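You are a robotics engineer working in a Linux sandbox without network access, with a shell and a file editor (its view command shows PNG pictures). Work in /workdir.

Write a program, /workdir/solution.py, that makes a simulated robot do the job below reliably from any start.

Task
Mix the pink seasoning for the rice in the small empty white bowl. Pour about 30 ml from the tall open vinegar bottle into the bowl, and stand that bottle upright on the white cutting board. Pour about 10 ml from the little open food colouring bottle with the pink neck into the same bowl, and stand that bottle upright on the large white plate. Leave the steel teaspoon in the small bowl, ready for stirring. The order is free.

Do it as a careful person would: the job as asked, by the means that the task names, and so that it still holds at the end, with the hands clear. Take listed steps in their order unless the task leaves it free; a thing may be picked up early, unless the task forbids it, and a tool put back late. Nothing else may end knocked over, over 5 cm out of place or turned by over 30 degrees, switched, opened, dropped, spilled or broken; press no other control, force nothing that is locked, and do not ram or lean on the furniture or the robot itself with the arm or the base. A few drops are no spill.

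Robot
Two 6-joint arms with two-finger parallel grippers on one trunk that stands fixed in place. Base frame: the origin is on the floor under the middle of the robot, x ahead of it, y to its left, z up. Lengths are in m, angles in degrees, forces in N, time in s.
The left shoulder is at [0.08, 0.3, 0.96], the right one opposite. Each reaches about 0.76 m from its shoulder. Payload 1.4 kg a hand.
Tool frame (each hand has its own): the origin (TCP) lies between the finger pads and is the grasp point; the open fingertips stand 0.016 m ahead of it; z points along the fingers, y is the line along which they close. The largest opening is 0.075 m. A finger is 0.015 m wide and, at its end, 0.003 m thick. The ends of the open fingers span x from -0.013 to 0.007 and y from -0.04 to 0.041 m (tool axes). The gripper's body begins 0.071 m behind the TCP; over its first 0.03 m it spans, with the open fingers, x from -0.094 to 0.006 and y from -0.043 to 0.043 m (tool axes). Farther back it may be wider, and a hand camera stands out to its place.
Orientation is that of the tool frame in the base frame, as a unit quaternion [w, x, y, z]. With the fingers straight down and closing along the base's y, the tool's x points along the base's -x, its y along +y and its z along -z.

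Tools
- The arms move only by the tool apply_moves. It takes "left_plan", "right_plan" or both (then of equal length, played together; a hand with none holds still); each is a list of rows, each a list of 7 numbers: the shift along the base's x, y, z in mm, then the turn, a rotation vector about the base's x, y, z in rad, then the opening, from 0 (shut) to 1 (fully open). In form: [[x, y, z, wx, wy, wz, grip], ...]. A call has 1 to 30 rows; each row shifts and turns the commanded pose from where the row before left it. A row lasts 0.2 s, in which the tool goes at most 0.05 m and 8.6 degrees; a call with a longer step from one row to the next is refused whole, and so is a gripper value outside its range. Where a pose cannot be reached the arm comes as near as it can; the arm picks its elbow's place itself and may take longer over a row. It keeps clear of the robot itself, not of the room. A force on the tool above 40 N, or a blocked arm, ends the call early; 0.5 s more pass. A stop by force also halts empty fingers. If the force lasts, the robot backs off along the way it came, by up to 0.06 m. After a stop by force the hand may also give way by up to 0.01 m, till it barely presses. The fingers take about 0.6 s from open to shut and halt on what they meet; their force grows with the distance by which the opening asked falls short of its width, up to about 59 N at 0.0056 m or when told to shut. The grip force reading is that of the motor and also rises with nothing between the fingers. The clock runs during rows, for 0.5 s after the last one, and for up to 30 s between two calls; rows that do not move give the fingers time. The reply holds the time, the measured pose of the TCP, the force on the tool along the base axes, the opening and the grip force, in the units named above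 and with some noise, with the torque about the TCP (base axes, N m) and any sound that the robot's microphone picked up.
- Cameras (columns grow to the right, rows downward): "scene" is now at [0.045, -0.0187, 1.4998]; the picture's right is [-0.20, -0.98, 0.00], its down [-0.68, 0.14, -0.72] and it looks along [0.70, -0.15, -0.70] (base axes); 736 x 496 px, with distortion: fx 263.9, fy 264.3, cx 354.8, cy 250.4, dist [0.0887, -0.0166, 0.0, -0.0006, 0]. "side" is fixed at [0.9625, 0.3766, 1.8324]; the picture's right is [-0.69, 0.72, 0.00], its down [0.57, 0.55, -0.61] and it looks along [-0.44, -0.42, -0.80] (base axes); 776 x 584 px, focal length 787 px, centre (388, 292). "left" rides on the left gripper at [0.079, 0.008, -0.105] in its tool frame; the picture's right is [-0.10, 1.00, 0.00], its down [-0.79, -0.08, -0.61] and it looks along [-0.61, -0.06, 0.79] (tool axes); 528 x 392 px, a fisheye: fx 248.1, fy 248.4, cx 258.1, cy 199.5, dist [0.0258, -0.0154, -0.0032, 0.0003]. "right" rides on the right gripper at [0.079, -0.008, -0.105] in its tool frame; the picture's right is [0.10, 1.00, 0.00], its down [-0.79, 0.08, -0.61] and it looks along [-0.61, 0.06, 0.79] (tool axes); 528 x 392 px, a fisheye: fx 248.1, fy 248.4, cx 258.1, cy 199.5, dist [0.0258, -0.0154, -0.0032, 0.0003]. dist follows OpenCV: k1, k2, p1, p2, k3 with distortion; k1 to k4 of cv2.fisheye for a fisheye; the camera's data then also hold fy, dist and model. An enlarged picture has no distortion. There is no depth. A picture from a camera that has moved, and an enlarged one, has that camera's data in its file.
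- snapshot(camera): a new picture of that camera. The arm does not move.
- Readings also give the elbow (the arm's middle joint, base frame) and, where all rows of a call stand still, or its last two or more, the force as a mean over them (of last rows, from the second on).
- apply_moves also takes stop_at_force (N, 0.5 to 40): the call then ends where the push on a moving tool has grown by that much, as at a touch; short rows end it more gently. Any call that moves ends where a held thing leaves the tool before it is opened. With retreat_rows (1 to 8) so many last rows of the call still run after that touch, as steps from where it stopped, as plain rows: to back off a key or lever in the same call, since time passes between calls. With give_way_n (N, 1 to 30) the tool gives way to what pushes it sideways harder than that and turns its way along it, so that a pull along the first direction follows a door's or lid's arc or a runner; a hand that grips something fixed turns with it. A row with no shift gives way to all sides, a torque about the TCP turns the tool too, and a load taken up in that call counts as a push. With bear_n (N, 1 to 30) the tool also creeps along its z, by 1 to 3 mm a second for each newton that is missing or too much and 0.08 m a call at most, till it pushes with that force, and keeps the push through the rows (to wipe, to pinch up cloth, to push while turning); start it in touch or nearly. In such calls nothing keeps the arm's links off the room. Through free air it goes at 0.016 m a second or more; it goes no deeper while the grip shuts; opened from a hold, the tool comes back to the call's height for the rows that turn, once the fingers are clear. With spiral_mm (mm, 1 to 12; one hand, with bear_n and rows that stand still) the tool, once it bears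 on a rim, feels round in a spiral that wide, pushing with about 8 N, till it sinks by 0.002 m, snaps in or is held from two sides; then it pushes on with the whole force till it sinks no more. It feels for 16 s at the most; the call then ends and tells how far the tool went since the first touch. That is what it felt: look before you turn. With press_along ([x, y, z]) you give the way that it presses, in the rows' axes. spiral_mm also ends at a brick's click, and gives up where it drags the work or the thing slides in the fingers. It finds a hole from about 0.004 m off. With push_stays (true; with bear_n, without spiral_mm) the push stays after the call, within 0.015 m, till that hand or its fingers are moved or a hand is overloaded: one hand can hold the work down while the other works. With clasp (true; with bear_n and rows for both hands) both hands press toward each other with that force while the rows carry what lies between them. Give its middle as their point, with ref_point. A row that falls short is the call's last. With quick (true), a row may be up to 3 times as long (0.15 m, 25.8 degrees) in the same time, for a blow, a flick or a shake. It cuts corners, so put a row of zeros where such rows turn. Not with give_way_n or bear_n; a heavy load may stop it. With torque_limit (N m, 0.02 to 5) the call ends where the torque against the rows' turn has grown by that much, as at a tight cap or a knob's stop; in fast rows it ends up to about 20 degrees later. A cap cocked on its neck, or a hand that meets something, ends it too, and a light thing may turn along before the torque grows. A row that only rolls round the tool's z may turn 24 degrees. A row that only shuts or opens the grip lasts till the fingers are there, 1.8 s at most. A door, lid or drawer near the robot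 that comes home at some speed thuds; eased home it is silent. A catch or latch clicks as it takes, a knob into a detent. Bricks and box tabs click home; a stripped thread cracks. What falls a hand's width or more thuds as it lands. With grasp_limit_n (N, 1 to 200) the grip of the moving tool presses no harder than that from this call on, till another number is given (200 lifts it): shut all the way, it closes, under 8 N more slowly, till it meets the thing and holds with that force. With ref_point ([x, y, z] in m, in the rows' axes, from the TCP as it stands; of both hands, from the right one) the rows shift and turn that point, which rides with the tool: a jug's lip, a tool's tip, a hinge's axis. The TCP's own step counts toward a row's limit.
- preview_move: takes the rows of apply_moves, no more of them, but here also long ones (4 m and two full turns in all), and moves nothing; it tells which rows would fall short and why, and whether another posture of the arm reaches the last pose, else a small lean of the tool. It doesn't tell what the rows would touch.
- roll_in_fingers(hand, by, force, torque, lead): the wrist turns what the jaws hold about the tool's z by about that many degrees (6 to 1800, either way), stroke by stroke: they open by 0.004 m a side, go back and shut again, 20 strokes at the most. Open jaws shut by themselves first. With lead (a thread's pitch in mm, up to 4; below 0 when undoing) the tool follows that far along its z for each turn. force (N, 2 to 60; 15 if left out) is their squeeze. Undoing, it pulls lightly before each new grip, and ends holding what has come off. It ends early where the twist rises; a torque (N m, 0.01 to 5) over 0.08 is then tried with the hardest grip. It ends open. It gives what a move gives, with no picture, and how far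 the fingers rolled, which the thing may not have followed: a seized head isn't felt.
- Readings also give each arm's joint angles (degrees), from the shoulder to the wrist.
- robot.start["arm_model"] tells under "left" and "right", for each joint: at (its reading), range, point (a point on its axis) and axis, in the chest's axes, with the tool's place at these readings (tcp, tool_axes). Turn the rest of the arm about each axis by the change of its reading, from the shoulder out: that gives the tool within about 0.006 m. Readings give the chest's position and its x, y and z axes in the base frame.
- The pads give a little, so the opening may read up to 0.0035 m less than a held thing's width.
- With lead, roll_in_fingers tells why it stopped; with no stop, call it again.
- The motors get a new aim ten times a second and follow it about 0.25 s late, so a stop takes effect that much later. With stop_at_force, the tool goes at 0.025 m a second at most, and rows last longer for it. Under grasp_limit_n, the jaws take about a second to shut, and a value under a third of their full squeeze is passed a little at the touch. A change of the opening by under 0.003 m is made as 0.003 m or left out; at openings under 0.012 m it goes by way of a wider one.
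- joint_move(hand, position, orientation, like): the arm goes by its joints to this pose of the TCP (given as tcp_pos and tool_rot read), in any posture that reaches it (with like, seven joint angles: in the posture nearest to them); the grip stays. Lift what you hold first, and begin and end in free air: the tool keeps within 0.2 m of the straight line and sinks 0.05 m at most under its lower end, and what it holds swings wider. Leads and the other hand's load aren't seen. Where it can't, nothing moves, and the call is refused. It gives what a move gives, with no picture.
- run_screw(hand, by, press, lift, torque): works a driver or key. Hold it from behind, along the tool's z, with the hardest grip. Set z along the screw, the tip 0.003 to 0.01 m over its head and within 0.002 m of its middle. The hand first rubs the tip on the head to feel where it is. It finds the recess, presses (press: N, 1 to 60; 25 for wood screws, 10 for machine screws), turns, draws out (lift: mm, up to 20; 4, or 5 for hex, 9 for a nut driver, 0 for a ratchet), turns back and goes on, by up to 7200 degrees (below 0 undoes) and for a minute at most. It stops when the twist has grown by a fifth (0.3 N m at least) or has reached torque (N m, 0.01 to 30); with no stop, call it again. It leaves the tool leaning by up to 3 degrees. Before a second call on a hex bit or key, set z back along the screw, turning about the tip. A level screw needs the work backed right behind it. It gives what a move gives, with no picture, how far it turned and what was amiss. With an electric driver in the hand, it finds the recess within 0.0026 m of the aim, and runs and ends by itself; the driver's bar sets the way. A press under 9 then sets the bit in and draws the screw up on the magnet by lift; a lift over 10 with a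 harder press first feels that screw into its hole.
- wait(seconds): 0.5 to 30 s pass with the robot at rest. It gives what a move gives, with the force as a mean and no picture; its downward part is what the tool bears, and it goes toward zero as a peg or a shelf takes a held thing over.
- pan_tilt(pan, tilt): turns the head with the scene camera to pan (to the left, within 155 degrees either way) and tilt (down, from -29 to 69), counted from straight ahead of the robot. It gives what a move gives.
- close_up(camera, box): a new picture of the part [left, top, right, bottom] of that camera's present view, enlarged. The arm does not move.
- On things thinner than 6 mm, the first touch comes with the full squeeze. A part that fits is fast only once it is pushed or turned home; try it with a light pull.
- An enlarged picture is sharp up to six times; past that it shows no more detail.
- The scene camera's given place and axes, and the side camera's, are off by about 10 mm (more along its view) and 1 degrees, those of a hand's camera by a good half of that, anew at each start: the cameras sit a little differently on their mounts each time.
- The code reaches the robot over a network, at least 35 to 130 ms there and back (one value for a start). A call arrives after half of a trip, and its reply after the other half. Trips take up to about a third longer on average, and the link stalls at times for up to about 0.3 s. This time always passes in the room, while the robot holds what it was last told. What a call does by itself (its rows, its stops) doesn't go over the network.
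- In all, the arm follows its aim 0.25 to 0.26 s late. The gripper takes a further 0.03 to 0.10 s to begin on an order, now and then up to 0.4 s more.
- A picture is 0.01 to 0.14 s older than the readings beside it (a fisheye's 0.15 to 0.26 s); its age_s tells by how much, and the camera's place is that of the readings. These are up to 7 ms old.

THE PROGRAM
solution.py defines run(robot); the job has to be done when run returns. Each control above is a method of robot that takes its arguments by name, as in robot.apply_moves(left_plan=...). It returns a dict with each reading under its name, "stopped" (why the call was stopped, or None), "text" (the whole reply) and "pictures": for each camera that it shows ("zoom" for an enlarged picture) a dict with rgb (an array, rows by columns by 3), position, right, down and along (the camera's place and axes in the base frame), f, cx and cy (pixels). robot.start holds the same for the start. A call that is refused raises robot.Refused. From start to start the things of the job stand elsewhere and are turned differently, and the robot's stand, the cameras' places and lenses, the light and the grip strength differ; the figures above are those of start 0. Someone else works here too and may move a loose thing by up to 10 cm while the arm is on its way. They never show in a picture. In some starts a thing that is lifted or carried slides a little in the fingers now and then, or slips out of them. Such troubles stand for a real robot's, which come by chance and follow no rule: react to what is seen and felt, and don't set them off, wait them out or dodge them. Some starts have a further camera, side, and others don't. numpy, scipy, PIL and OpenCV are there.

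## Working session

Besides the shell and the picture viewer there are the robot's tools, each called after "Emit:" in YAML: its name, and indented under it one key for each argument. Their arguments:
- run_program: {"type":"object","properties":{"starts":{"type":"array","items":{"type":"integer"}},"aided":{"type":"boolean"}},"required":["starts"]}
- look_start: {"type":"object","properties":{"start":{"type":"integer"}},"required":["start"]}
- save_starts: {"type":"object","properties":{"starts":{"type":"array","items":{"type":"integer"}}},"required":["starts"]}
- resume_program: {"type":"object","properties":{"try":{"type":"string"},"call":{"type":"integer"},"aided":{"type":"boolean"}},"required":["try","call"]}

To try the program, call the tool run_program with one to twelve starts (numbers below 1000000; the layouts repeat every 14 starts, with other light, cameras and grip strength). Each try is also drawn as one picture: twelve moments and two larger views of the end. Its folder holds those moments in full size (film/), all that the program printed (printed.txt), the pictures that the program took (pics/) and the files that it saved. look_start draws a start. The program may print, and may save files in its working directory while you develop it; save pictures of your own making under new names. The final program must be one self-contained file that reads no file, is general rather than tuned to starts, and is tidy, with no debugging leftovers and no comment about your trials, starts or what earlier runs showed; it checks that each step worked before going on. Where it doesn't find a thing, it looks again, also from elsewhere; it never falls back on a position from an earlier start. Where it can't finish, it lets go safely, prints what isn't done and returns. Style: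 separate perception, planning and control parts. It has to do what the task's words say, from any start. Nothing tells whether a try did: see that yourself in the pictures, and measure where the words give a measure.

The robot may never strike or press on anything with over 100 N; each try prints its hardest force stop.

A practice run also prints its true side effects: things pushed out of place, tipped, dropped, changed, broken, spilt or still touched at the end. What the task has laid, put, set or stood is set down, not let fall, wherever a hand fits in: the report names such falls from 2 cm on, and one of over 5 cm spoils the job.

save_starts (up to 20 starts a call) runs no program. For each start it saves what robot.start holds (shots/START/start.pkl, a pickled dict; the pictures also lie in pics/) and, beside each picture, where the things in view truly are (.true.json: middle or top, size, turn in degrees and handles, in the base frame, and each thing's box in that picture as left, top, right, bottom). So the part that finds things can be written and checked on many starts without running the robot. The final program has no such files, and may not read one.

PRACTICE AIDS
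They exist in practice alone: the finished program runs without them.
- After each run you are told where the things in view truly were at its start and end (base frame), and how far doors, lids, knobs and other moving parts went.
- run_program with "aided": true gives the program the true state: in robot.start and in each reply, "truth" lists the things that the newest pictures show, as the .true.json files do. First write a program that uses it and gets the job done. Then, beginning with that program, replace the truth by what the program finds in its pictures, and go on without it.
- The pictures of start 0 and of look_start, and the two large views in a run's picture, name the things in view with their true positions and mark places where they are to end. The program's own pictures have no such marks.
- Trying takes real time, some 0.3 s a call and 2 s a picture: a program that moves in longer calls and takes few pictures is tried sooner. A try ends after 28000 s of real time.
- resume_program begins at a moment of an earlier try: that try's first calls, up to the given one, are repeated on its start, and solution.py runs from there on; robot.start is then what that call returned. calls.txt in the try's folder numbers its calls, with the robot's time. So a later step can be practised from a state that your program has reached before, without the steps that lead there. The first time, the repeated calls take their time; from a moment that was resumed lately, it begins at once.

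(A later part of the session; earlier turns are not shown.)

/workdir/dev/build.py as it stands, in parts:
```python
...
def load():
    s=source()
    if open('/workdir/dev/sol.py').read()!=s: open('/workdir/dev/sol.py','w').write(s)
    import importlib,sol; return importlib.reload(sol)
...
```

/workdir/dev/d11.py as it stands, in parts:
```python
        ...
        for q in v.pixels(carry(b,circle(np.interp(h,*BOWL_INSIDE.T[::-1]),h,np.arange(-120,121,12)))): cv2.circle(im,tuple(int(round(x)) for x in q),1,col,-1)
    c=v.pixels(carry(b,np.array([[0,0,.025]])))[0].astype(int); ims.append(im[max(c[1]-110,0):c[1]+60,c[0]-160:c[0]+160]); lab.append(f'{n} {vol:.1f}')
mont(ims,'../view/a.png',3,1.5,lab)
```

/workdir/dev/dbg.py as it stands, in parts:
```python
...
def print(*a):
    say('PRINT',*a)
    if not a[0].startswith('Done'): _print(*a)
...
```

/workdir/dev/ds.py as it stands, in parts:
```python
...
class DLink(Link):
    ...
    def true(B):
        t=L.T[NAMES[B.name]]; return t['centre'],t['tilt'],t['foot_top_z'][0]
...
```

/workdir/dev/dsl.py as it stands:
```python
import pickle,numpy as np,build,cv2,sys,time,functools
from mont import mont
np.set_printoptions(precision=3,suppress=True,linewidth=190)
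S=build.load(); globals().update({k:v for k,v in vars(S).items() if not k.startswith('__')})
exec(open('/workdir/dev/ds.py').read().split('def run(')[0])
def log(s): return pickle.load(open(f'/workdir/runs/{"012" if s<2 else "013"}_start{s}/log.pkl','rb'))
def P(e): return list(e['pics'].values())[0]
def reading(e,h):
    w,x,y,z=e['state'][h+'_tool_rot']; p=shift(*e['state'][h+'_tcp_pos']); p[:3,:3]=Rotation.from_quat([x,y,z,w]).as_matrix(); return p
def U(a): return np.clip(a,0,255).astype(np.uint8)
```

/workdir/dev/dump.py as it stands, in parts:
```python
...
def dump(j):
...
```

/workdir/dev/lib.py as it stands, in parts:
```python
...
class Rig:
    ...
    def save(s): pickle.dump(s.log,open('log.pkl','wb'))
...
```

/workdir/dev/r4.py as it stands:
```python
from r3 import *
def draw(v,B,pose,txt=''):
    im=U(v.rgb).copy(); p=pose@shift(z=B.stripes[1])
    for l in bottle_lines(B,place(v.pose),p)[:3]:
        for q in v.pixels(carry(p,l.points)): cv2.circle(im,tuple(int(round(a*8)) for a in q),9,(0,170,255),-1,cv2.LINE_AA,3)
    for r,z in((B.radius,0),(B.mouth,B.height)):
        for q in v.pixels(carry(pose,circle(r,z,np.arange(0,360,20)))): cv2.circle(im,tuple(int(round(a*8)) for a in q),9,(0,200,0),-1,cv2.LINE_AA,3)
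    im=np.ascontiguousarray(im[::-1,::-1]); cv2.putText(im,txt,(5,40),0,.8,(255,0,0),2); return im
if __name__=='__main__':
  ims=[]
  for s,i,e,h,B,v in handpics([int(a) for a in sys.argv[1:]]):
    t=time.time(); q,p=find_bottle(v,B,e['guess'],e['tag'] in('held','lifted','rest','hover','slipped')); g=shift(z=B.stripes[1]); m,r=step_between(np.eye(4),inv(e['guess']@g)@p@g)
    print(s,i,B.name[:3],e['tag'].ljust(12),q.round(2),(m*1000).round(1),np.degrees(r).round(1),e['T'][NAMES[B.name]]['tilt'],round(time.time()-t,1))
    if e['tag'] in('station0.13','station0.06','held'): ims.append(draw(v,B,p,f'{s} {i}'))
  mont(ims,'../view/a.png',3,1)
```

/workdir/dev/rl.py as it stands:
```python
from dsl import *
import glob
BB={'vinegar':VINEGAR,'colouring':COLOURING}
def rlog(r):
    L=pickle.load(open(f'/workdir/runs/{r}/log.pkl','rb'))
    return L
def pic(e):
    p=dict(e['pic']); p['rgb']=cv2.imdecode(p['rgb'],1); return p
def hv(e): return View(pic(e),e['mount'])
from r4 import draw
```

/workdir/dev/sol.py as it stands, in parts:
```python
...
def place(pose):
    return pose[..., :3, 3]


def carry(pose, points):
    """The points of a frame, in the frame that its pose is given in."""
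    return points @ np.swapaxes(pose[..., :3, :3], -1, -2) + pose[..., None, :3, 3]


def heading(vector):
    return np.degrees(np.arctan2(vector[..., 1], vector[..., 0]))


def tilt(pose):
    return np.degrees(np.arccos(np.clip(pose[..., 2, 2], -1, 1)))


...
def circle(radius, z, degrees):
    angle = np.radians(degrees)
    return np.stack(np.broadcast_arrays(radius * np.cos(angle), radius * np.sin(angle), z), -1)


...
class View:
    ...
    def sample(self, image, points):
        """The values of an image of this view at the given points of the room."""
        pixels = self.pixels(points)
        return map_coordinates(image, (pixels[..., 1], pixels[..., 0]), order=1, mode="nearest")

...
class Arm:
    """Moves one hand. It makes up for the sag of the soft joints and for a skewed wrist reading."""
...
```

View /workdir/view/a.png

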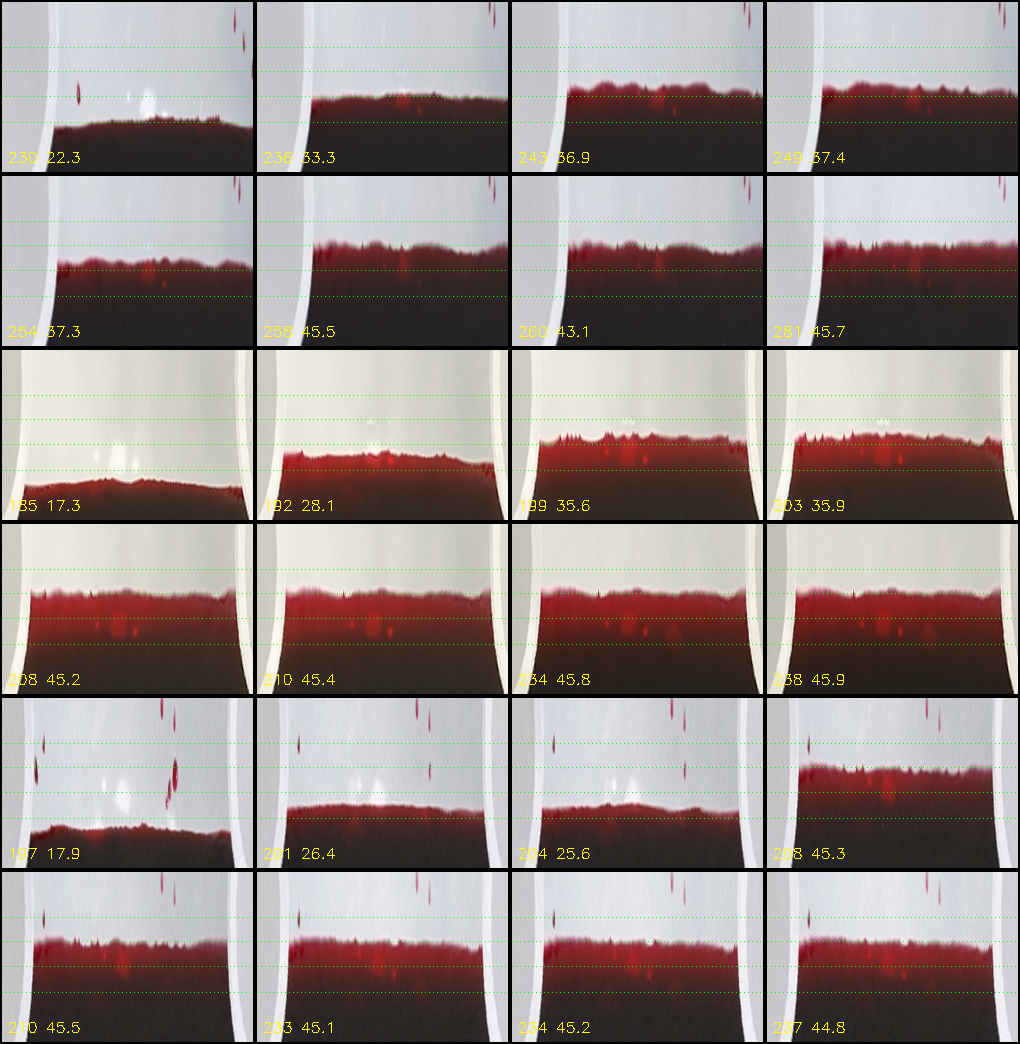

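```bash
cd /workdir/dev && ls -tr *.py *.md *.txt 2>/dev/null | tr '\n' ' '; echo; grep -ln "DARK_FROM\|0\.0015" *.py | tr '\n' ' '; echo; grep -il "level\|fill" *.py | tr '\n' ' '; echo; python3 - <<'E'
from rl import *
L=rlog('030_start221')
for i,e in enumerate(L):
    if 'B' in e: print(i,e['B'][:3],e['held'],e['stack'][2:5],round(float(tilt(Arm.__dict__ and np.eye(4))),1) if 0 else '',end=' | ')
E
```

```text
summ.py mont.py k0.py k1.py v1.py v2.py geo.py k2.py k3.py show.py k4.py stiff.py lib.py ex.py t1.py cal.py t2.py t3.py p1.py p2.py p3.py ds.py q1.py q2.py dsl.py q3.py q4.py q5.py view_old.py q6.py q8.py q7.py q9.py q10.py q7b.py q11.py q13.py q12.py r0.txt q14.py r1.txt q15.py q16.py q17.py r1.py r2.py r3.py r6.py r5.py r8.py r9.py r4.py r7.py s1.py s2.py s3.py s4.py s5.py s6.py s7.py rl.py a1.py a2.py a3.py a4.py a5.py a6.py a7.py a8.py sol_014.py a9.py a10.py dump.py a11.py a12.py a13.py a14.py b1.py b2.py b3.py ed.py b4.py b5.py b6.py b7.py b8.py b9.py b10.py e4.py b11.py c1.py c2.py c3.py c4.py c5.py e30.py e31.py c6.py fake.py e32.py c7.py coll.py c8.py e33.py e34.py dbg.py c9.py c10.py c11.py c12.py e35.py d1.py d2.py d3.py d4.py e36.py d6.py d7.py e37.py d5.py d5a.txt d5b.txt d8.py d8a.txt d8b.txt d8d.txt d8c.txt tidy.py e38.py build.py giveup.py final_033.py d9.py d10.py sol.py d11.py e1.py e2.py e3.py 
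c12.py final_033.py q13.py sol.py sol_014.py 
b11.py cal.py dump.py e30.py e33.py e4.py final_033.py mont.py q12.py q17.py q7b.py q9.py sol.py sol_014.py view_old.py 
11 col False ['bottle', 'sight', 'pick']  | 12 col False ['bottle', 'sight', 'pick']  | 13 col False ['bottle', 'sight', 'pick']  | 14 col False ['bottle', 'sight', 'pick']  | 15 col True ['bottle', 'pick', 'g']  | 18 col True ['bottle', 'check_hold', 'g']  | 21 col True ['bottle', 'check_hold', 'g']  | 24 col True ['bottle', 'check_hold', 'g']  | 26 col True ['bottle', 'check_hold', 'g']  | 28 col True ['bottle', 'check_hold', 'g']  | 30 col True ['bottle', 'check_hold', 'g']  | 31 col True ['bottle', 'check_hold', 'g']  | 41 vin False ['bottle', 'sight', 'pick']  | 48 vin False ['bottle', 'sight', 'pick']  | 49 vin False ['bottle', 'sight', 'pick']  | 50 vin False ['bottle', 'sight', 'pick']  | 51 vin False ['bottle', 'sight', 'pick']  | 52 vin True ['bottle', 'pick', 'g']  | 55 vin True ['bottle', 'check_hold', 'g']  | 57 vin True ['bottle', 'check_hold', 'g']  | 59 vin True ['bottle', 'check_hold', 'g']  | 61 vin True ['bottle', 'check_hold', 'g']  | 63 vin True ['bottle', 'check_hold', 'g']  | 65 vin True ['bottle', 'check_hold', 'g']  | 67 vin True ['bottle', 'check_hold', 'g']  | 69 vin True ['bottle', 'check_hold', 'g']  | 72 vin True ['bottle', 'check_hold', 'g']  | 75 vin True ['bottle', 'check_hold', 'g']  | 78 vin True ['bottle', 'check_hold', 'g']  | 81 vin True ['bottle', 'check_hold', 'g']  | 83 vin True ['bottle', 'check_hold', 'g']  | 84 vin True ['bottle', 'check_hold', 'g']  | 
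```

```bash
cd /workdir/dev && for f in cal.py q12.py q13.py c12.py; do echo "=== $f"; head -c 1800 $f; done; grep -n "DARK_FROM\|0\.0015" sol_014.py view_old.py | head; python3 - <<'E'
from rl import *
L=rlog('030_start221')
from PIL import Image
ims=[Image.fromarray(pic(L[i])['rgb']).resize((396,294)) for i in (13,14,15,31,50,51,52,84)]
out=Image.new('RGB',(396*4,294*2))
for k,im in enumerate(ims): out.paste(im,(k%4*396,k//4*294))
out.save('../view/a.png')
E
```

```text
=== cal.py
from t1 import *
from scipy.optimize import least_squares
from scipy.ndimage import map_coordinates, gaussian_filter1d
def circ(c,r,z,a): return np.stack([c[0]+r*np.cos(a),c[1]+r*np.sin(a),z+0*a],-1)
def samp(im,u): return map_coordinates(im,[u[...,1],u[...,0]],order=1,mode='nearest')
def rim(c,xy,draw=None):
    g=c.rgb.astype(np.float32).mean(2); x=np.r_[xy,.959]
    far=np.arctan2(*(xy-c.C[:2])[::-1])
    a=far+np.radians(np.arange(-180,180,3.))
    for reach in(.025,.006,.002):
        rr=np.arange(-reach,reach,.0002)
        U=c.proj(circ(x,.0583+rr[None],x[2],a[:,None]+0*rr))
        P=-gaussian_filter1d(samp(g,U),2,axis=1,order=1)
        if reach>.01:
            best=max((np.clip(P[np.arange(len(a)),np.clip(((dx*np.cos(a)+dy*np.sin(a)+reach)/.0002).astype(int),0,len(rr)-1)],0,1).mean(),dx,dy) for dx in np.arange(-.024,.024,.0007) for dy in np.arange(-.024,.024,.0007))
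            x[:2]+=best[1:]; continue
        k=P.argmax(1); u=U[np.arange(len(a)),k]
        f=lambda p:np.linalg.norm(c.hit(u,p[2])[:,:2]-p[:2],axis=1)-.0583
        s=least_squares(f,x,loss='cauchy',f_scale=.0004,x_scale=.001); x=s.x
    if draw is not None:
        for p in u: cv2.circle(draw,tuple(np.round(p).astype(int)),1,(0,0,255),-1)
    return x,np.median(abs(s.fun))
def pool(c,x,draw=None,thr=.8):
    g=c.rgb[...,1].astype(np.float32)
    far=np.arctan2(*(x[:2]-c.C[:2])[::-1])
    m=np.zeros(g.shape,np.uint8); cv2.fillPoly(m,[np.round(c.proj(circ(x,.0535,x[2]+.001,np.linspace(0,2*np.pi,90)))).astype(np.int32)],1)
    wall=np.percentile(g[m>0],90)
    d=((g<wall*thr)&(m>0)).astype(np.uint8); d=cv2.morphologyEx(d,cv2.MORPH_OPEN,np.ones((7,7),np.uint8))
    n,lab,st,_=cv2.connectedComponentsWithStats(d); 
    if n<2: return None
    red=[((lab==k)&(g<wall*.3)).sum() for k in range(1,n)]; k=== q12.py
from q7 import *
V=pickle.load(open('surv.pkl','rb')); R=[]
for s,rgb,pic,pose,T in V:
    v=View(dict(pic,rgb=rgb),pose); W=world(T); pb=find_outline(v,'bowl',WORK_AREA)[1]; off=shift(*(place(pb)-place(W['bowl']))); hid=covered(v,{k:off@p for k,p in W.items()})
    t=time.time(); q,p=find_spoon(v,WORK_AREA,hid); t=time.time()-t
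    m=np.zeros(v.rgb.shape[:2],np.uint8); cv2.fillConvexPoly(m,cv2.convexHull(v.pixels(carry(off@W['spoon'],np.array([(x,y,0.006) for x in(-.02,.16) for y in(-.03,.03)]))).astype(np.int32)),1)
    q2,p2=find_spoon(v,WORK_AREA,hid|m)
    R.append((s,q,apart(p,off@W['spoon'])*1000,(heading(p[:3,0])-heading(W['spoon'][:3,0])+180)%360-180,q2,*place(p2)[:2],t))
R=np.array(R); print(R[np.argsort(R[:,1])[:5]]); print(R[np.argsort(-R[:,4])[:5]]); print(abs(R).max(0))
=== q13.py
from q7 import *
V=pickle.load(open('surv.pkl','rb')); ims=[]
for s,rgb,pic,pose,T in (V[10],V[4],V[24]):
    v=View(dict(pic,rgb=rgb),pose); plan = PlanView(v, COUNTER + 0.006, np.array([(.28,-.55),(.62,.55)]), .03, 0.0015); rgb = plan.of(v.rgb)
    g=np.log(rgb.mean(-1)+10); en=np.sqrt(blurred((blurred(g,.5)-blurred(g,1.6))**2,1))
    ims+=[U(rgb)[::-1,::-1].copy(),np.repeat(U(255*np.tanh(en/.04))[::-1,::-1,None],3,2)]
mont(ims,'../view/a.png',2,.85)
=== c12.py
from rl import *
import sol
from multiprocessing import Pool
cv2.setNumThreads(1)
D=pickle.load(open('spoonset.pkl','rb'))
def parts_v(kind):
    x, y = grid(np.arange(-0.03, SPOON_LENGTH + 0.03, 0.001), np.arange(-0.03, 0.0301, 0.001))
    scoop = (np.hypot((x - 0.022) / 0.022, y / 0.0145) - 1) * 0.0145
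    handle = np.hypot(x - np.clip(x, 0.04, SPOON_LENGTH - 0.003), y) - 0.003
    clear = (np.minimum(scoop, handle) > 0.006) & (np.minimum(scoop, handle) < 0.014)
    parts = [((scoop < 0) & (side * y > 0.005), clear & (x < 0.065)) for side in (1, -1)]
    parts += [((handle < 0) & (x > 0.05), clear & (x > 0.05))]
    parts += [((handle < 0) & (x > 0.11), (clear & (x > SPOON_LENGTH)) if kind==0 else (x>SPOON_LENGTH+.007)&(np.abs(y)<.004))]
    points = place(shift(x - SPOON_LENGTH / 2, y))
    return [(points[on], points[off]) for on, off in parts]
def find(view, area, hidden, kind, wide):
    plan = PlanView(view, COUNTER + 0.006, area, SPOON_LENGTH / 2 + 0.02, 0.0015)
    light = plan.of(blurred(brightness(view), 0.5))
    glitter = np.sqrt(blurred((blurred(light, 0.5) - blurred(light, wide)) ** 2, 1))
    ground = np.log(cv2.medianBlur(plan.of(view.rgb).astype(np.uint8), 31) + 10.0)
    ground -= np.median(ground[plan.searched & plan.inside], 0)
    bare = (np.ptp(ground, axis=-1) < 0.1) & (ground.mean(-1) > -0.6) & (plan.of(hidden) == 0) & plan.inside
    glitter /= np.clip(5 * np.median(glitter[plan.searched]), 0.015, 0.04)
    return plan.best_match(np.where(bare, np.tanh(glitter), 0.35), parts_v(kind), range(0,360,6))
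V=[(1,1.6),(1,2.4)]
def job(s):
    rgb,p,pose=s['view']; v=View(dict(p,rgb=rgb),pose); hid=covered(v,s['things'])
    return [find(v,WORK_AREA,hid,*a) for a in V]
if __name__=='__main__':
    D=[s for s in D if s['laid']]+sorted([s for s in D if nosol_014.py:509:    plan = PlanView(view, COUNTER + 0.006, area, SPOON_LENGTH / 2 + 0.02, 0.0015)
sol_014.py:527:                           (0.006, 0.003, 0.0015 if name == "bowl" else 0.003))
sol_014.py:571:    values = robust_fit(misses, np.zeros(3), 0.001, 0.0015)
sol_014.py:662:                               (0.004, 0.003, 0.002, 0.0015), expected)
```

View /workdir/view/a.png

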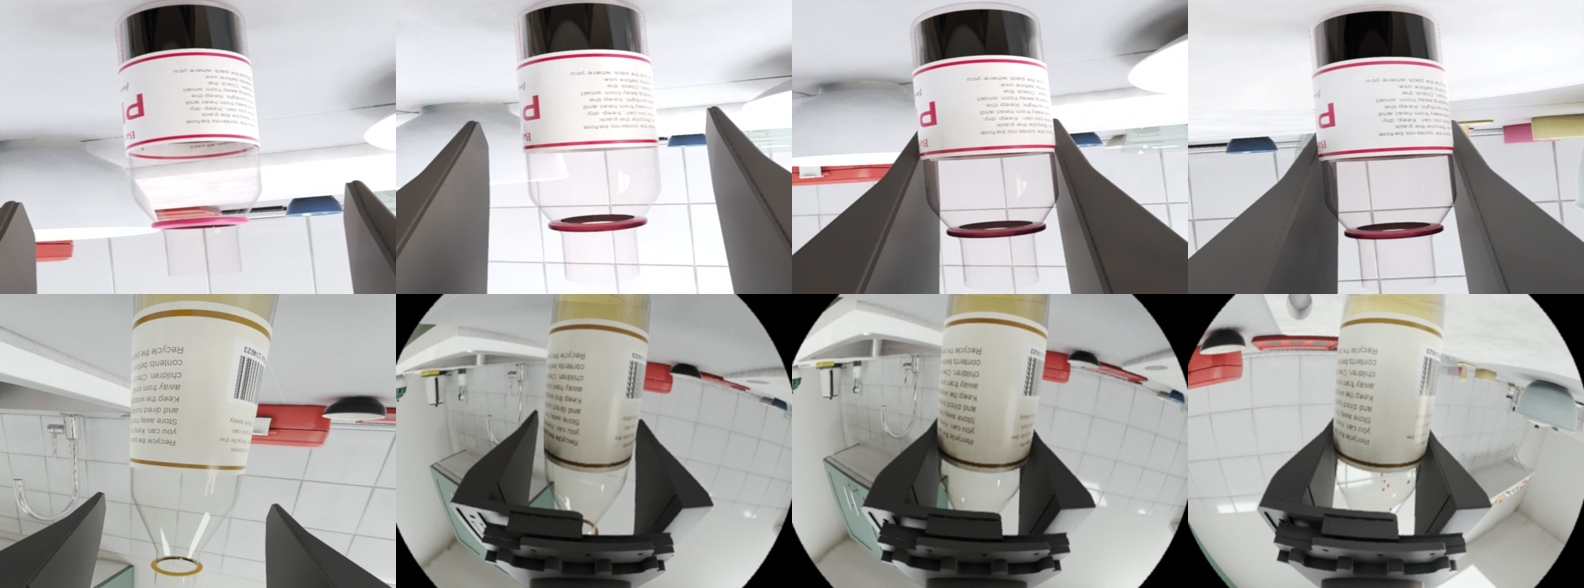

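```bash
cd /workdir/dev && grep -n "BOWL_INSIDE = " -A5 sol_014.py; sed -n 545,580p sol_014.py; for f in ../runs/*/solution.py; do echo "$(basename $(dirname $f) | cut -c1-3) $(grep -h '^DARK_FROM\|^SHORE\|^MENISC' $f | head -1)"; done | uniq | head -40; grep -l "volume" *.py | tr '\n' ' '
```

```text
32:BOWL_INSIDE = np.array([(0.0, 0.0074), (0.016, 0.0075), (0.024, 0.0092), (0.0293, 0.0118), (0.034, 0.0146),
33-                        (0.0375, 0.0173), (0.040, 0.0197), (0.0431, 0.0236), (0.0453, 0.0277),
34-                        (0.0486, 0.0345), (0.0520, 0.0470)])  # radius and height
35-SPOON_LENGTH = 0.140
36-
37-

def volume_up_to(radius):
    r = np.linspace(0, radius, 200)
    return 1e6 * np.pi * (r[1:] ** 2 * np.diff(np.interp(r, *BOWL_INSIDE.T))).sum()


def pool_volume(view, bowl):
    """The dark liquid in the bowl, from how far it reaches up the far and side walls. None if unclear."""
    angles = heading(place(bowl) - place(view.pose)) + np.arange(-110, 111, 4)
    radii = np.arange(0, BOWL_INSIDE[-1, 0], 0.0001)
    walls = circle(radii, np.interp(radii, *BOWL_INSIDE.T), angles[:, None])
    green = gaussian_filter1d(view.sample(view.rgb[..., 1], carry(bowl, walls)), 2, axis=1)
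    white = np.median(green[:, radii > 0.046])
    dark = green < 0.4 * white
    if dark[:, radii < 0.015].mean() < 0.3:
        return 0.0
    shores = []
    for line, covered_by_pool in zip(green, dark):
        edge = np.cumsum(np.where(covered_by_pool, 1, -2)).argmax()
        beyond = line[edge:edge + 40]
        shores.append(radii[edge + np.argmax(beyond > 0.8 * beyond.max())])
    across = circle(1, 0, angles)[:, :2]

    def misses(values):
        return np.median(shores) + 0.01 * values[0] + 0.0005 * across @ values[1:] - shores

    values = robust_fit(misses, np.zeros(3), 0.001, 0.0015)
    if (np.abs(misses(values)) < 0.001).mean() < 0.4:
        return None
    return volume_up_to(np.median(shores) + 0.01 * values[0])


# ---- the things, as a hand camera sees them; poses are in the tool frame ----

def fingertips(views):
    """Pixels of both fingertips in each of two pictures that differ only in the opening."""
002 
003 
004 
005 
006 
007 
008 
009 
010 
011 
012 
013 
014 
015 
016 
017 
018 
019 
020 DARK_FROM = 0.0015  # the pool looks fully dark only where it is deeper than this
024 DARK_FROM = 0.0015  # the pool looks fully dark only where it is deeper than this
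025 DARK_FROM = 0.0015  # the pool looks fully dark only where it is deeper than this
026 DARK_FROM = 0.0015  # the pool looks fully dark only where it is deeper than this
027 DARK_FROM = 0.0015  # the pool looks fully dark only where it is deeper than this
028 DARK_FROM = 0.0015  # the pool looks fully dark only where it is deeper than this
029 DARK_FROM = 0.0015  # the pool looks fully dark only where it is deeper than this
030 DARK_FROM = 0.0015  # the pool looks fully dark only where it is deeper than this
031 DARK_FROM = 0.0015  # the pool looks fully dark only where it is deeper than this
032 DARK_FROM = 0.0015  # the pool looks fully dark only where it is deeper than this
033 DARK_FROM = 0.0015  # the pool looks fully dark only where it is deeper than this
034 DARK_FROM = 0.0015  # the pool looks fully dark only where it is deeper than this
a5.py a8.py a9.py b10.py b3.py b4.py d10.py d11.py dbg.py e2.py e3.py e30.py final_033.py s2.py sol.py sol_014.py 
```

```bash
cd /workdir/dev && for f in a8.py a9.py b3.py b4.py b10.py; do echo "=== $f"; head -c 2200 $f; done; grep -n "DARK" *.py | grep -v "^final\|^sol" | head
```

```text
=== a8.py
from s1 import *
from rl import rlog,pic
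def plot(r,p,title,lo=15,hi=52):
    im=np.full((200,330,3),255,np.uint8); X_=lambda r:(r*1000-lo)/(hi-lo)*330
    for t in range(20,52,5): cv2.line(im,(int(X_(t/1000)),0),(int(X_(t/1000)),199),(220,220,220)); cv2.putText(im,str(t),(int(X_(t/1000))-8,196),0,.35,(0,0,0))
    for c in range(3): cv2.polylines(im,[(np.c_[X_(r),190-p[:,c]*.8]*8).astype(np.int32)],False,tuple(int(a) for a in np.eye(3)[c]*200),1,cv2.LINE_AA,3)
    cv2.putText(im,title,(4,24),0,.45,(0,0,0)); return im
def prof(view,bowl,span=60):
    angles = heading(place(bowl) - place(view.pose)) + np.arange(-span, span+1, 3)
    radii = np.arange(0, BOWL_INSIDE[-1, 0], 0.0001)
    walls = carry(bowl,circle(radii, np.interp(radii, *BOWL_INSIDE.T), angles[:, None]))
    return radii,np.stack([view.sample(view.rgb[..., c], walls) for c in range(3)],-1)
def old():
    out=[]
    for r,i,e in pools():
        if r[:3]=='011' and i in(3,7,18,20,22,33,50):
            v=View(P(e)); b=shift(*e['T']['small rice bowl']['centre'][:2],COUNTER); b=find_outline(v,'bowl',area_round(b,.03))[1]
            q,b=refit_outline(v,'bowl',b,True); out.append((f'011 {i}',v,b))
    return out
if __name__=='__main__':
    C=old(); L=rlog('014_start3')
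    C+=[(f'014 {i}',View(pic(L[i])),L[i]['bowl']) for i in(27,31,33,90,92,94,98)]
    ims=[]
    for n,v,b in C:
        r,p=prof(v,b); ims.append(plot(r,np.median(p,0),f'{n} {pool_volume(v,b)}'[:12]))
    mont(ims,'../view/a.png',4,1,['']*len(ims))
=== a9.py
from a8 import *
import sol_014
C=[]
for r,i,e in pools():
    v=View(P(e)); b=shift(*e['T']['small rice bowl']['centre'][:2],COUNTER)
    if i%3: continue
    b=find_outline(v,'bowl',area_round(b,.03))[1]; q,b=refit_outline(v,'bowl',b,True)
    if q>.5: C.append((f'{r[1:3]}.{i}',v,b))
L=rlog('014_start3'); C+=[(f'14.{i}',View(pic(L[i])),L[i]['bowl']) for i in(15,27,29,31,33,35,37,39,41,56,90,92,94,96,98)]
f=lambda x:'None' if x is None else f'{x:.1f}'
print(' | '.join(f'{n} {f(sol_014.pool_volume(v,b))} {f(pool_volume(v,b))}' for n,v,b in C))
=== b3.py
from a14 import *
def feats(view,bowl):
    angles = heading(place(bowl) - place(view.pose)) + np.arange(-110, 111, 2)
    radii = np.arange(0.01, 0.049, 0.0001)
    walls = circle(radii, np.interp(radii, *BOWL_INSIDE.T), angles[:, None])
    green = gaussian_filter1d(view.sample(view.rgb[..., 1], carry(bowl, walls)), 2, axis=1)
    profile = np.median(green, 0)
    rise = (profile[15:] - profile[:-15]) / np.percentile(profile, 90)
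    if rise.max()<.06: return None
    near = np.abs(radii - radii[rise.argmax() + 7]) < 0.004
    R=[]
    for line in green[:, near]:
        st = (line[10:] - line[:-10]).argmax() + 5
        wet, dry = line[:st].min(), line[st:st + 30].max()
        lo=line[:st].argmin()
        R.append([radii[near][lo+np.argmax(line[lo:] > (1-f) * wet + f * dry)] for f in (.1,.2,.5,.8)])
    R=np.array(R); z=np.interp(R,*BOWL_INSIDE.T)
    from scipy.ndimage import median_filter
    rough=np.median(np.abs(z[:,2]-gaussian_filter1d(median_filter(z[:,2],15),4)))
    return np.r_[np.median(z,0)*1000,rough*1000,np.median(z[:,3]-z[:,1])*1000,np.median(z[:,3]-z[:,0])*1000,[volume_up_to(r) for r in np.median(R,0)]]
if __name__=='__main__':
  for s in (0,1,2,4,5,6,7,8,9,10,11):
    L=rlog(f'019_start{s}'); E=[e for e in L if 'bowl' in e and e['res']]
    last=-9
    for e in E:
        if abs(e['res']-last)<1.2 and e is not E[-1]: continue
        last=e['res']; f=feats(View(pic(e)),e['bowl'])
        if f is not None: print(s,'%4.0f %5.1f'%(e['state']['time'],e['res']),'rough %.3f w28 %.2f w18 %.2f'%tuple(f[4:7]),f[7:].round(1))
=== b4.py
from a14 import *
for s,t in ((0,44),(1,47),(2,65),(4,11),(5,28),(6,11),(7,11),(8,40),(9,48),(10,49),(11,9)):
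    L=rlog(f'019_start{s}'); E=[e for e in L if 'bowl' in e]
    out=[];last=-9
    for e in E:
        v=pool_volume(View(pic(e)),e['bowl'])
        if v is None or abs(v-last)>1 or e is E[-1]: out.append('N' if v is None else f'{v:.1f}'); last=last if v is None else v
    print(s,t,*out)
l=bottle_loads(VINEGAR)[0]; print(tilt(l.hold)-90)
=== b10.py
from rl import *
for run,s in [('020',s) for s in (20,21,22,23,25,27,28,29,30,31)]+[('019',s) for s in (0,1,2,8,9,10)]:
    L=rlog(f'{run}_start{s}'); b=next(e['bowl'] for e in L if 'bowl' in e); ex=None; S_=[];D=[];V=[];F=[]
    for e in L:
        if 'bowl_in_full_view' in e['stack']:
            sc,ex=refit_outline(View(pic(e)),'bowl',on_counter(View(pic(e)),'bowl',b),True); F.append((sc,ex[2,3]*1000-900))
        elif 'pool' in e['stack'] and ex is not None:
            v=View(pic(e)); sc,p=refit_outline(v,'bowl',ex); S_.append(sc); D.append(apart(p,ex)*1000); n=pool_volume(v,p)
            V.append((np.nan if n is None else n, e.get('res') if e.get('res') is not None else np.nan))
    V=np.array(V); F=np.array(F); ok=V[:,0]>1
    print(s,'full %.2f z %.1f..%.1f'%(F[:,0].min(),F[:,1].min(),F[:,1].max()),'seen min %.2f shift max %.1f'%(min(S_),max(D)),'None',np.isnan(V[:,0]).sum(),'last',V[-1].round(1),'mid',V[np.nanargmin(abs(V[:,0]-10))].round(1), 'maxdiff %.1f'%np.nanmax(abs(V[:,0]-V[:,1])))
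```

```bash
cd /workdir/dev && python3 - <<'E'
from rl import *
import json
print(json.dumps(json.load(open(sorted(glob.glob('/workdir/shots/0/*.true.json')+glob.glob('/workdir/shots/0/*/*.true.json'))[0])))[:900])
L=rlog('030_start221')
from PIL import Image
ims=[Image.fromarray(pic(L[i])['rgb']).resize((396,294)) for i in (18,21,24,26,28,30,31,15,55,57,65,69,72,75,78,81)]
out=Image.new('RGB',(396*4,294*4))
for k,im in enumerate(ims): out.paste(im,(k%4*396,k//4*294))
out.save('../view/a.png')
print([(i,round(e['res'],1)) for i,e in enumerate(L) if 'bowl' in e and e['res']])
E
grep -i "advance\|trim" ../runs/030_start221/dbg.txt | head -12 | cut -c1-90
```

```text
{"time_s": 0.0, "things": [{"name": "rice vinegar bottle", "centre": [0.629, -0.229, 0.999], "size": [0.058, 0.058, 0.198], "yaw": -92.0, "tilt": 0, "foot_top_z": [0.9, 1.098], "box": [-5, 322, 96, 439]}, {"name": "small rice bowl", "centre": [0.502, -0.042, 0.93], "size": [0.118, 0.115, 0.061], "yaw": 126.0, "tilt": 0, "foot_top_z": [0.9, 0.961], "box": [9, 295, 94, 373]}, {"name": "board", "top": [0.815, -0.02, 0.911], "size": [0.35, 0.234], "yaw": -88.0}, {"name": "food colouring bottle", "centre": [0.62, -0.039, 0.943], "size": [0.032, 0.032, 0.086], "yaw": -17.0, "tilt": 0, "foot_top_z": [0.9, 0.986], "box": [73, 337, 127, 399]}, {"name": "serving plate", "top": [0.57, 0.22, 0.906], "size": [0.117, 0.117], "yaw": -90.0}, {"name": "teaspoon", "centre": [0.452, -0.214, 0.907], "size": [0.14, 0.029, 0.014], "yaw": -162.0, "tilt": 0, "foot_top_z": [0.9, 0.914], "handles": [[0.47, -0.208
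[(19, np.float64(4.3)), (20, np.float64(4.0)), (22, np.float64(5.1)), (23, np.float64(8.2)), (25, np.float64(9.2)), (27, np.float64(10.0)), (35, np.float64(10.1)), (39, np.float64(10.0)), (40, np.float64(10.0)), (47, np.float64(10.0)), (54, np.float64(10.0)), (56, np.float64(10.0)), (58, np.float64(10.0)), (60, np.float64(10.1)), (62, np.float64(10.0)), (64, np.float64(10.0)), (66, np.float64(10.0)), (68, np.float64(10.4)), (71, np.float64(19.4)), (73, np.float64(27.2)), (74, np.float64(27.5)), (76, np.float64(34.9)), (77, np.float64(35.0)), (79, np.float64(41.7)), (80, np.float64(41.6)), (88, np.float64(41.8))]
74 [51 p17] trim tilt aim 70.00 read 69.89 err [1. 1. 4.] F [-3.6, 3.4, -1.3]
81 [54 p18] trim tilt aim 82.00 read 81.52 err [ 3. -0. -2.] F [5.2, -3.1, 1.0]
86 [58 p20] advance 4.0 next 83.93
91 [60 p21] trim tilt aim 83.93 read 83.68 err [ 1.  0. -0.] F [5.7, -4.0, 1.0]
95 [64 p23] advance 8.2 next 84.50
100 [66 p24] trim tilt aim 84.50 read 84.13 err [-0.  1. -2.] F [3.1, -1.6, 0.3]
103 [68 p25] advance 9.2 next 85.32
109 [70 p26] trim tilt aim 85.32 read 85.35 err [-0. -1. -2.] F [3.9, -2.8, 0.5]
111 [72 p27] advance 10.0 next 86.15
216 [136 p54] trim tilt aim 70.00 read 68.83 err [ 0. -1. 16.] F [0.2, -1.7, -1.0]
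223 [139 p55] trim tilt aim 82.00 read 80.68 err [ 1. -1. -1.] F [1.1, 0.3, -2.0]
225 [141 p56] advance 0.1 next 83.32
```

View /workdir/view/a.png

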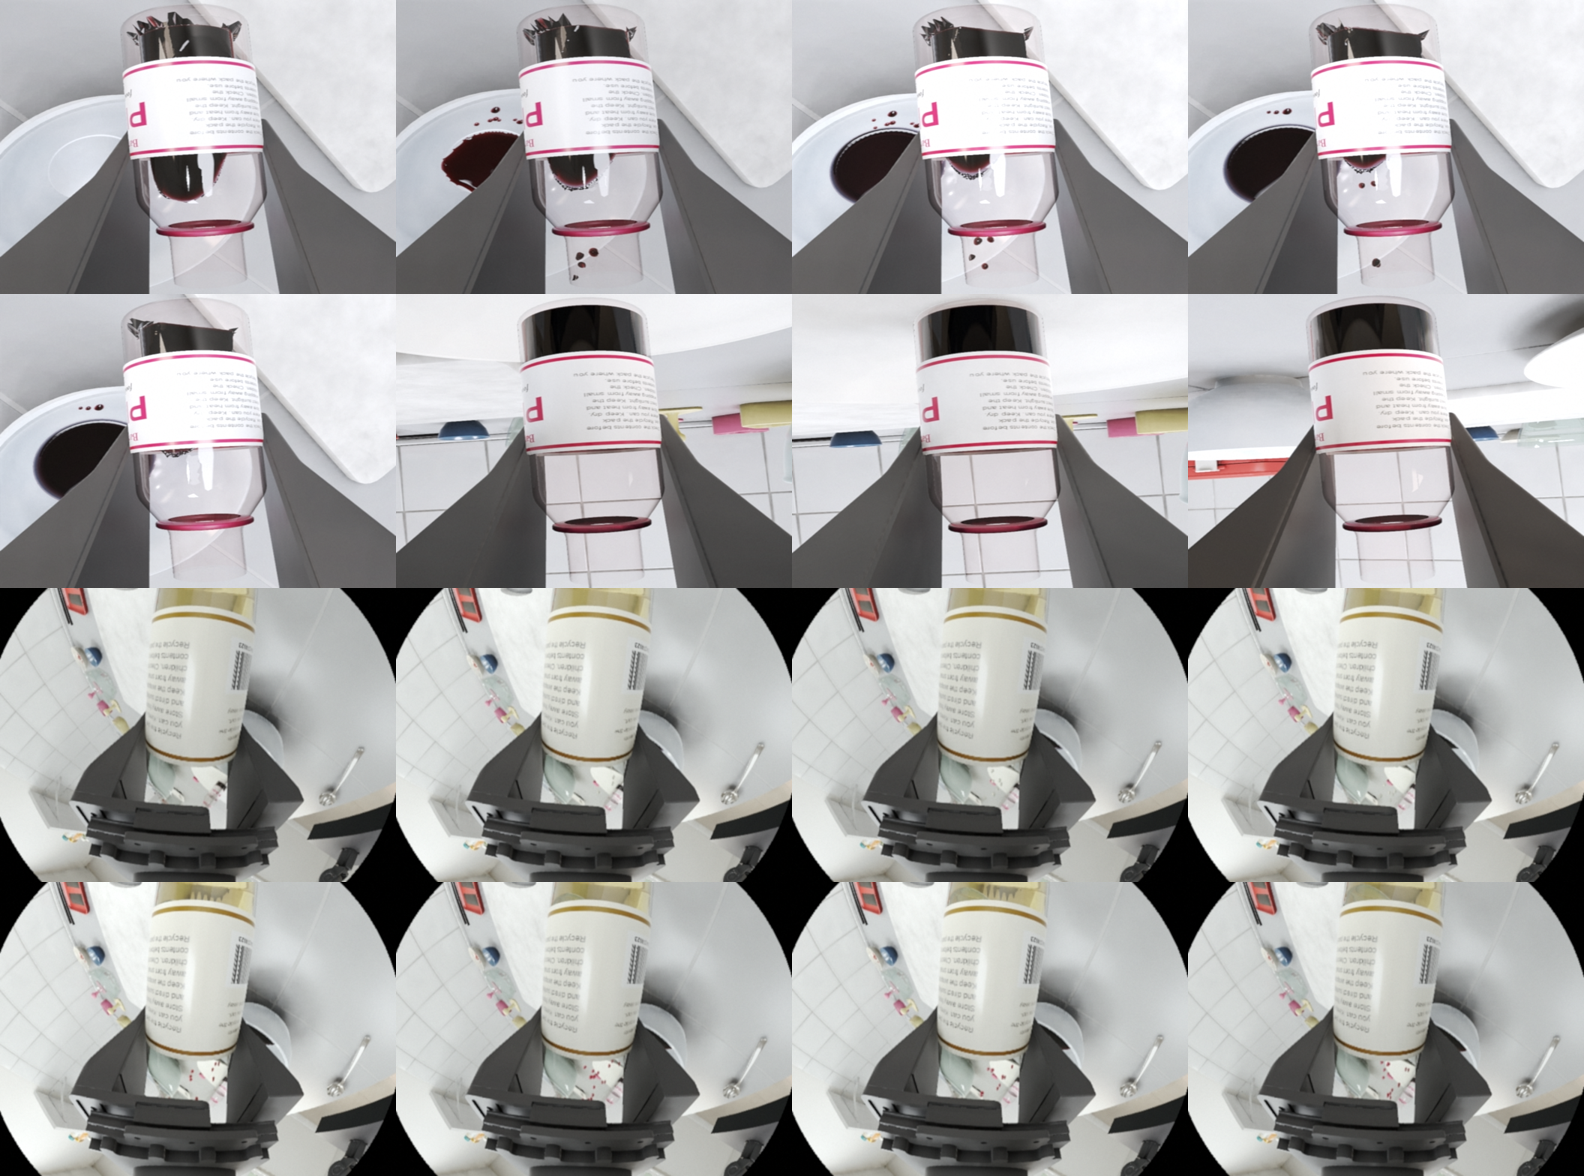

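```bash
cd /workdir/dev && cat > f1.py <<'E'
from rl import *
from PIL import Image
RI=.0139
def tongue(e):
    v=hv(e); hold=e['res'][1]
    eye=carry(inv(hold),place(v.pose)[None])[0]; far=heading(-eye)
    phi=far+np.arange(-75,76,1.5); z=np.arange(.036,.066,.0002)
    pts=carry(hold,circle(RI,z[:,None],phi))
    u=np.stack([v.sample(v.rgb[...,c],pts) for c in range(3)],-1)
    return z,u
def tipz(z,u):
    g=u[...,1]; w=np.percentile(g,80); d=(g<.4*w).astype(np.uint8)
    d=cv2.morphologyEx(d,cv2.MORPH_CLOSE,np.ones((3,3),np.uint8)); d=cv2.morphologyEx(d,cv2.MORPH_OPEN,np.ones((5,9),np.uint8))
    n,lab,st,_=cv2.connectedComponentsWithStats(d)
    if n<2: return np.nan
    k=1+st[1:,4].argmax(); return z[st[k,1]+st[k,3]-1]
def series(r):
    L=rlog(r); out=[]; vol=0
    for e in L:
        if 'bowl' in e and e['res'] is not None: vol=e['res']
        if e.get('B')=='colouring' and e['held'] and 'dose' in e['stack']: out.append((vol,e))
    return out
if __name__=='__main__':
    R=[os.path.basename(os.path.dirname(f)) for f in sorted(glob.glob('/workdir/runs/0[23]*/log.pkl'))] if (os:=__import__('os')) else 0
    rows=[];D={}
    for r in R:
        try: S=series(r)
        except Exception as x: continue
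        if len(S)<3 or S[-1][0]<8: continue
        row=[];d=[]
        for vol,e in S:
            z,u=tongue(e); t=tipz(z,u); d.append((vol,t))
            u=np.ascontiguousarray(u.astype(np.uint8))
            if np.isfinite(t): u[int(round((t-.036)/.0002)),::2]=(0,255,0)
            cv2.putText(u,f'{vol:.1f}',(2,144),0,.4,(0,0,255),1); row.append(u)
        D[r]=np.array(d)
        k=max(next(i for i,x in enumerate(d) if x[0]>1)-1,0); row=row[k:k+4]+[row[-1]]
        row+=[row[0]*0]*(5-len(row)); rows.append(np.pad(np.concatenate(row,1),((2,2),(4,4),(0,0))))
    pickle.dump(D,open('tongue.pkl','wb')); print(len(D))
    rows=rows[::2][:21]
    Image.fromarray(np.concatenate([np.concatenate(rows[i:i+3],1) for i in range(0,len(rows)-2,3)],0)).save('../view/a.png')
E
python3 f1.py
```

```text
54
```

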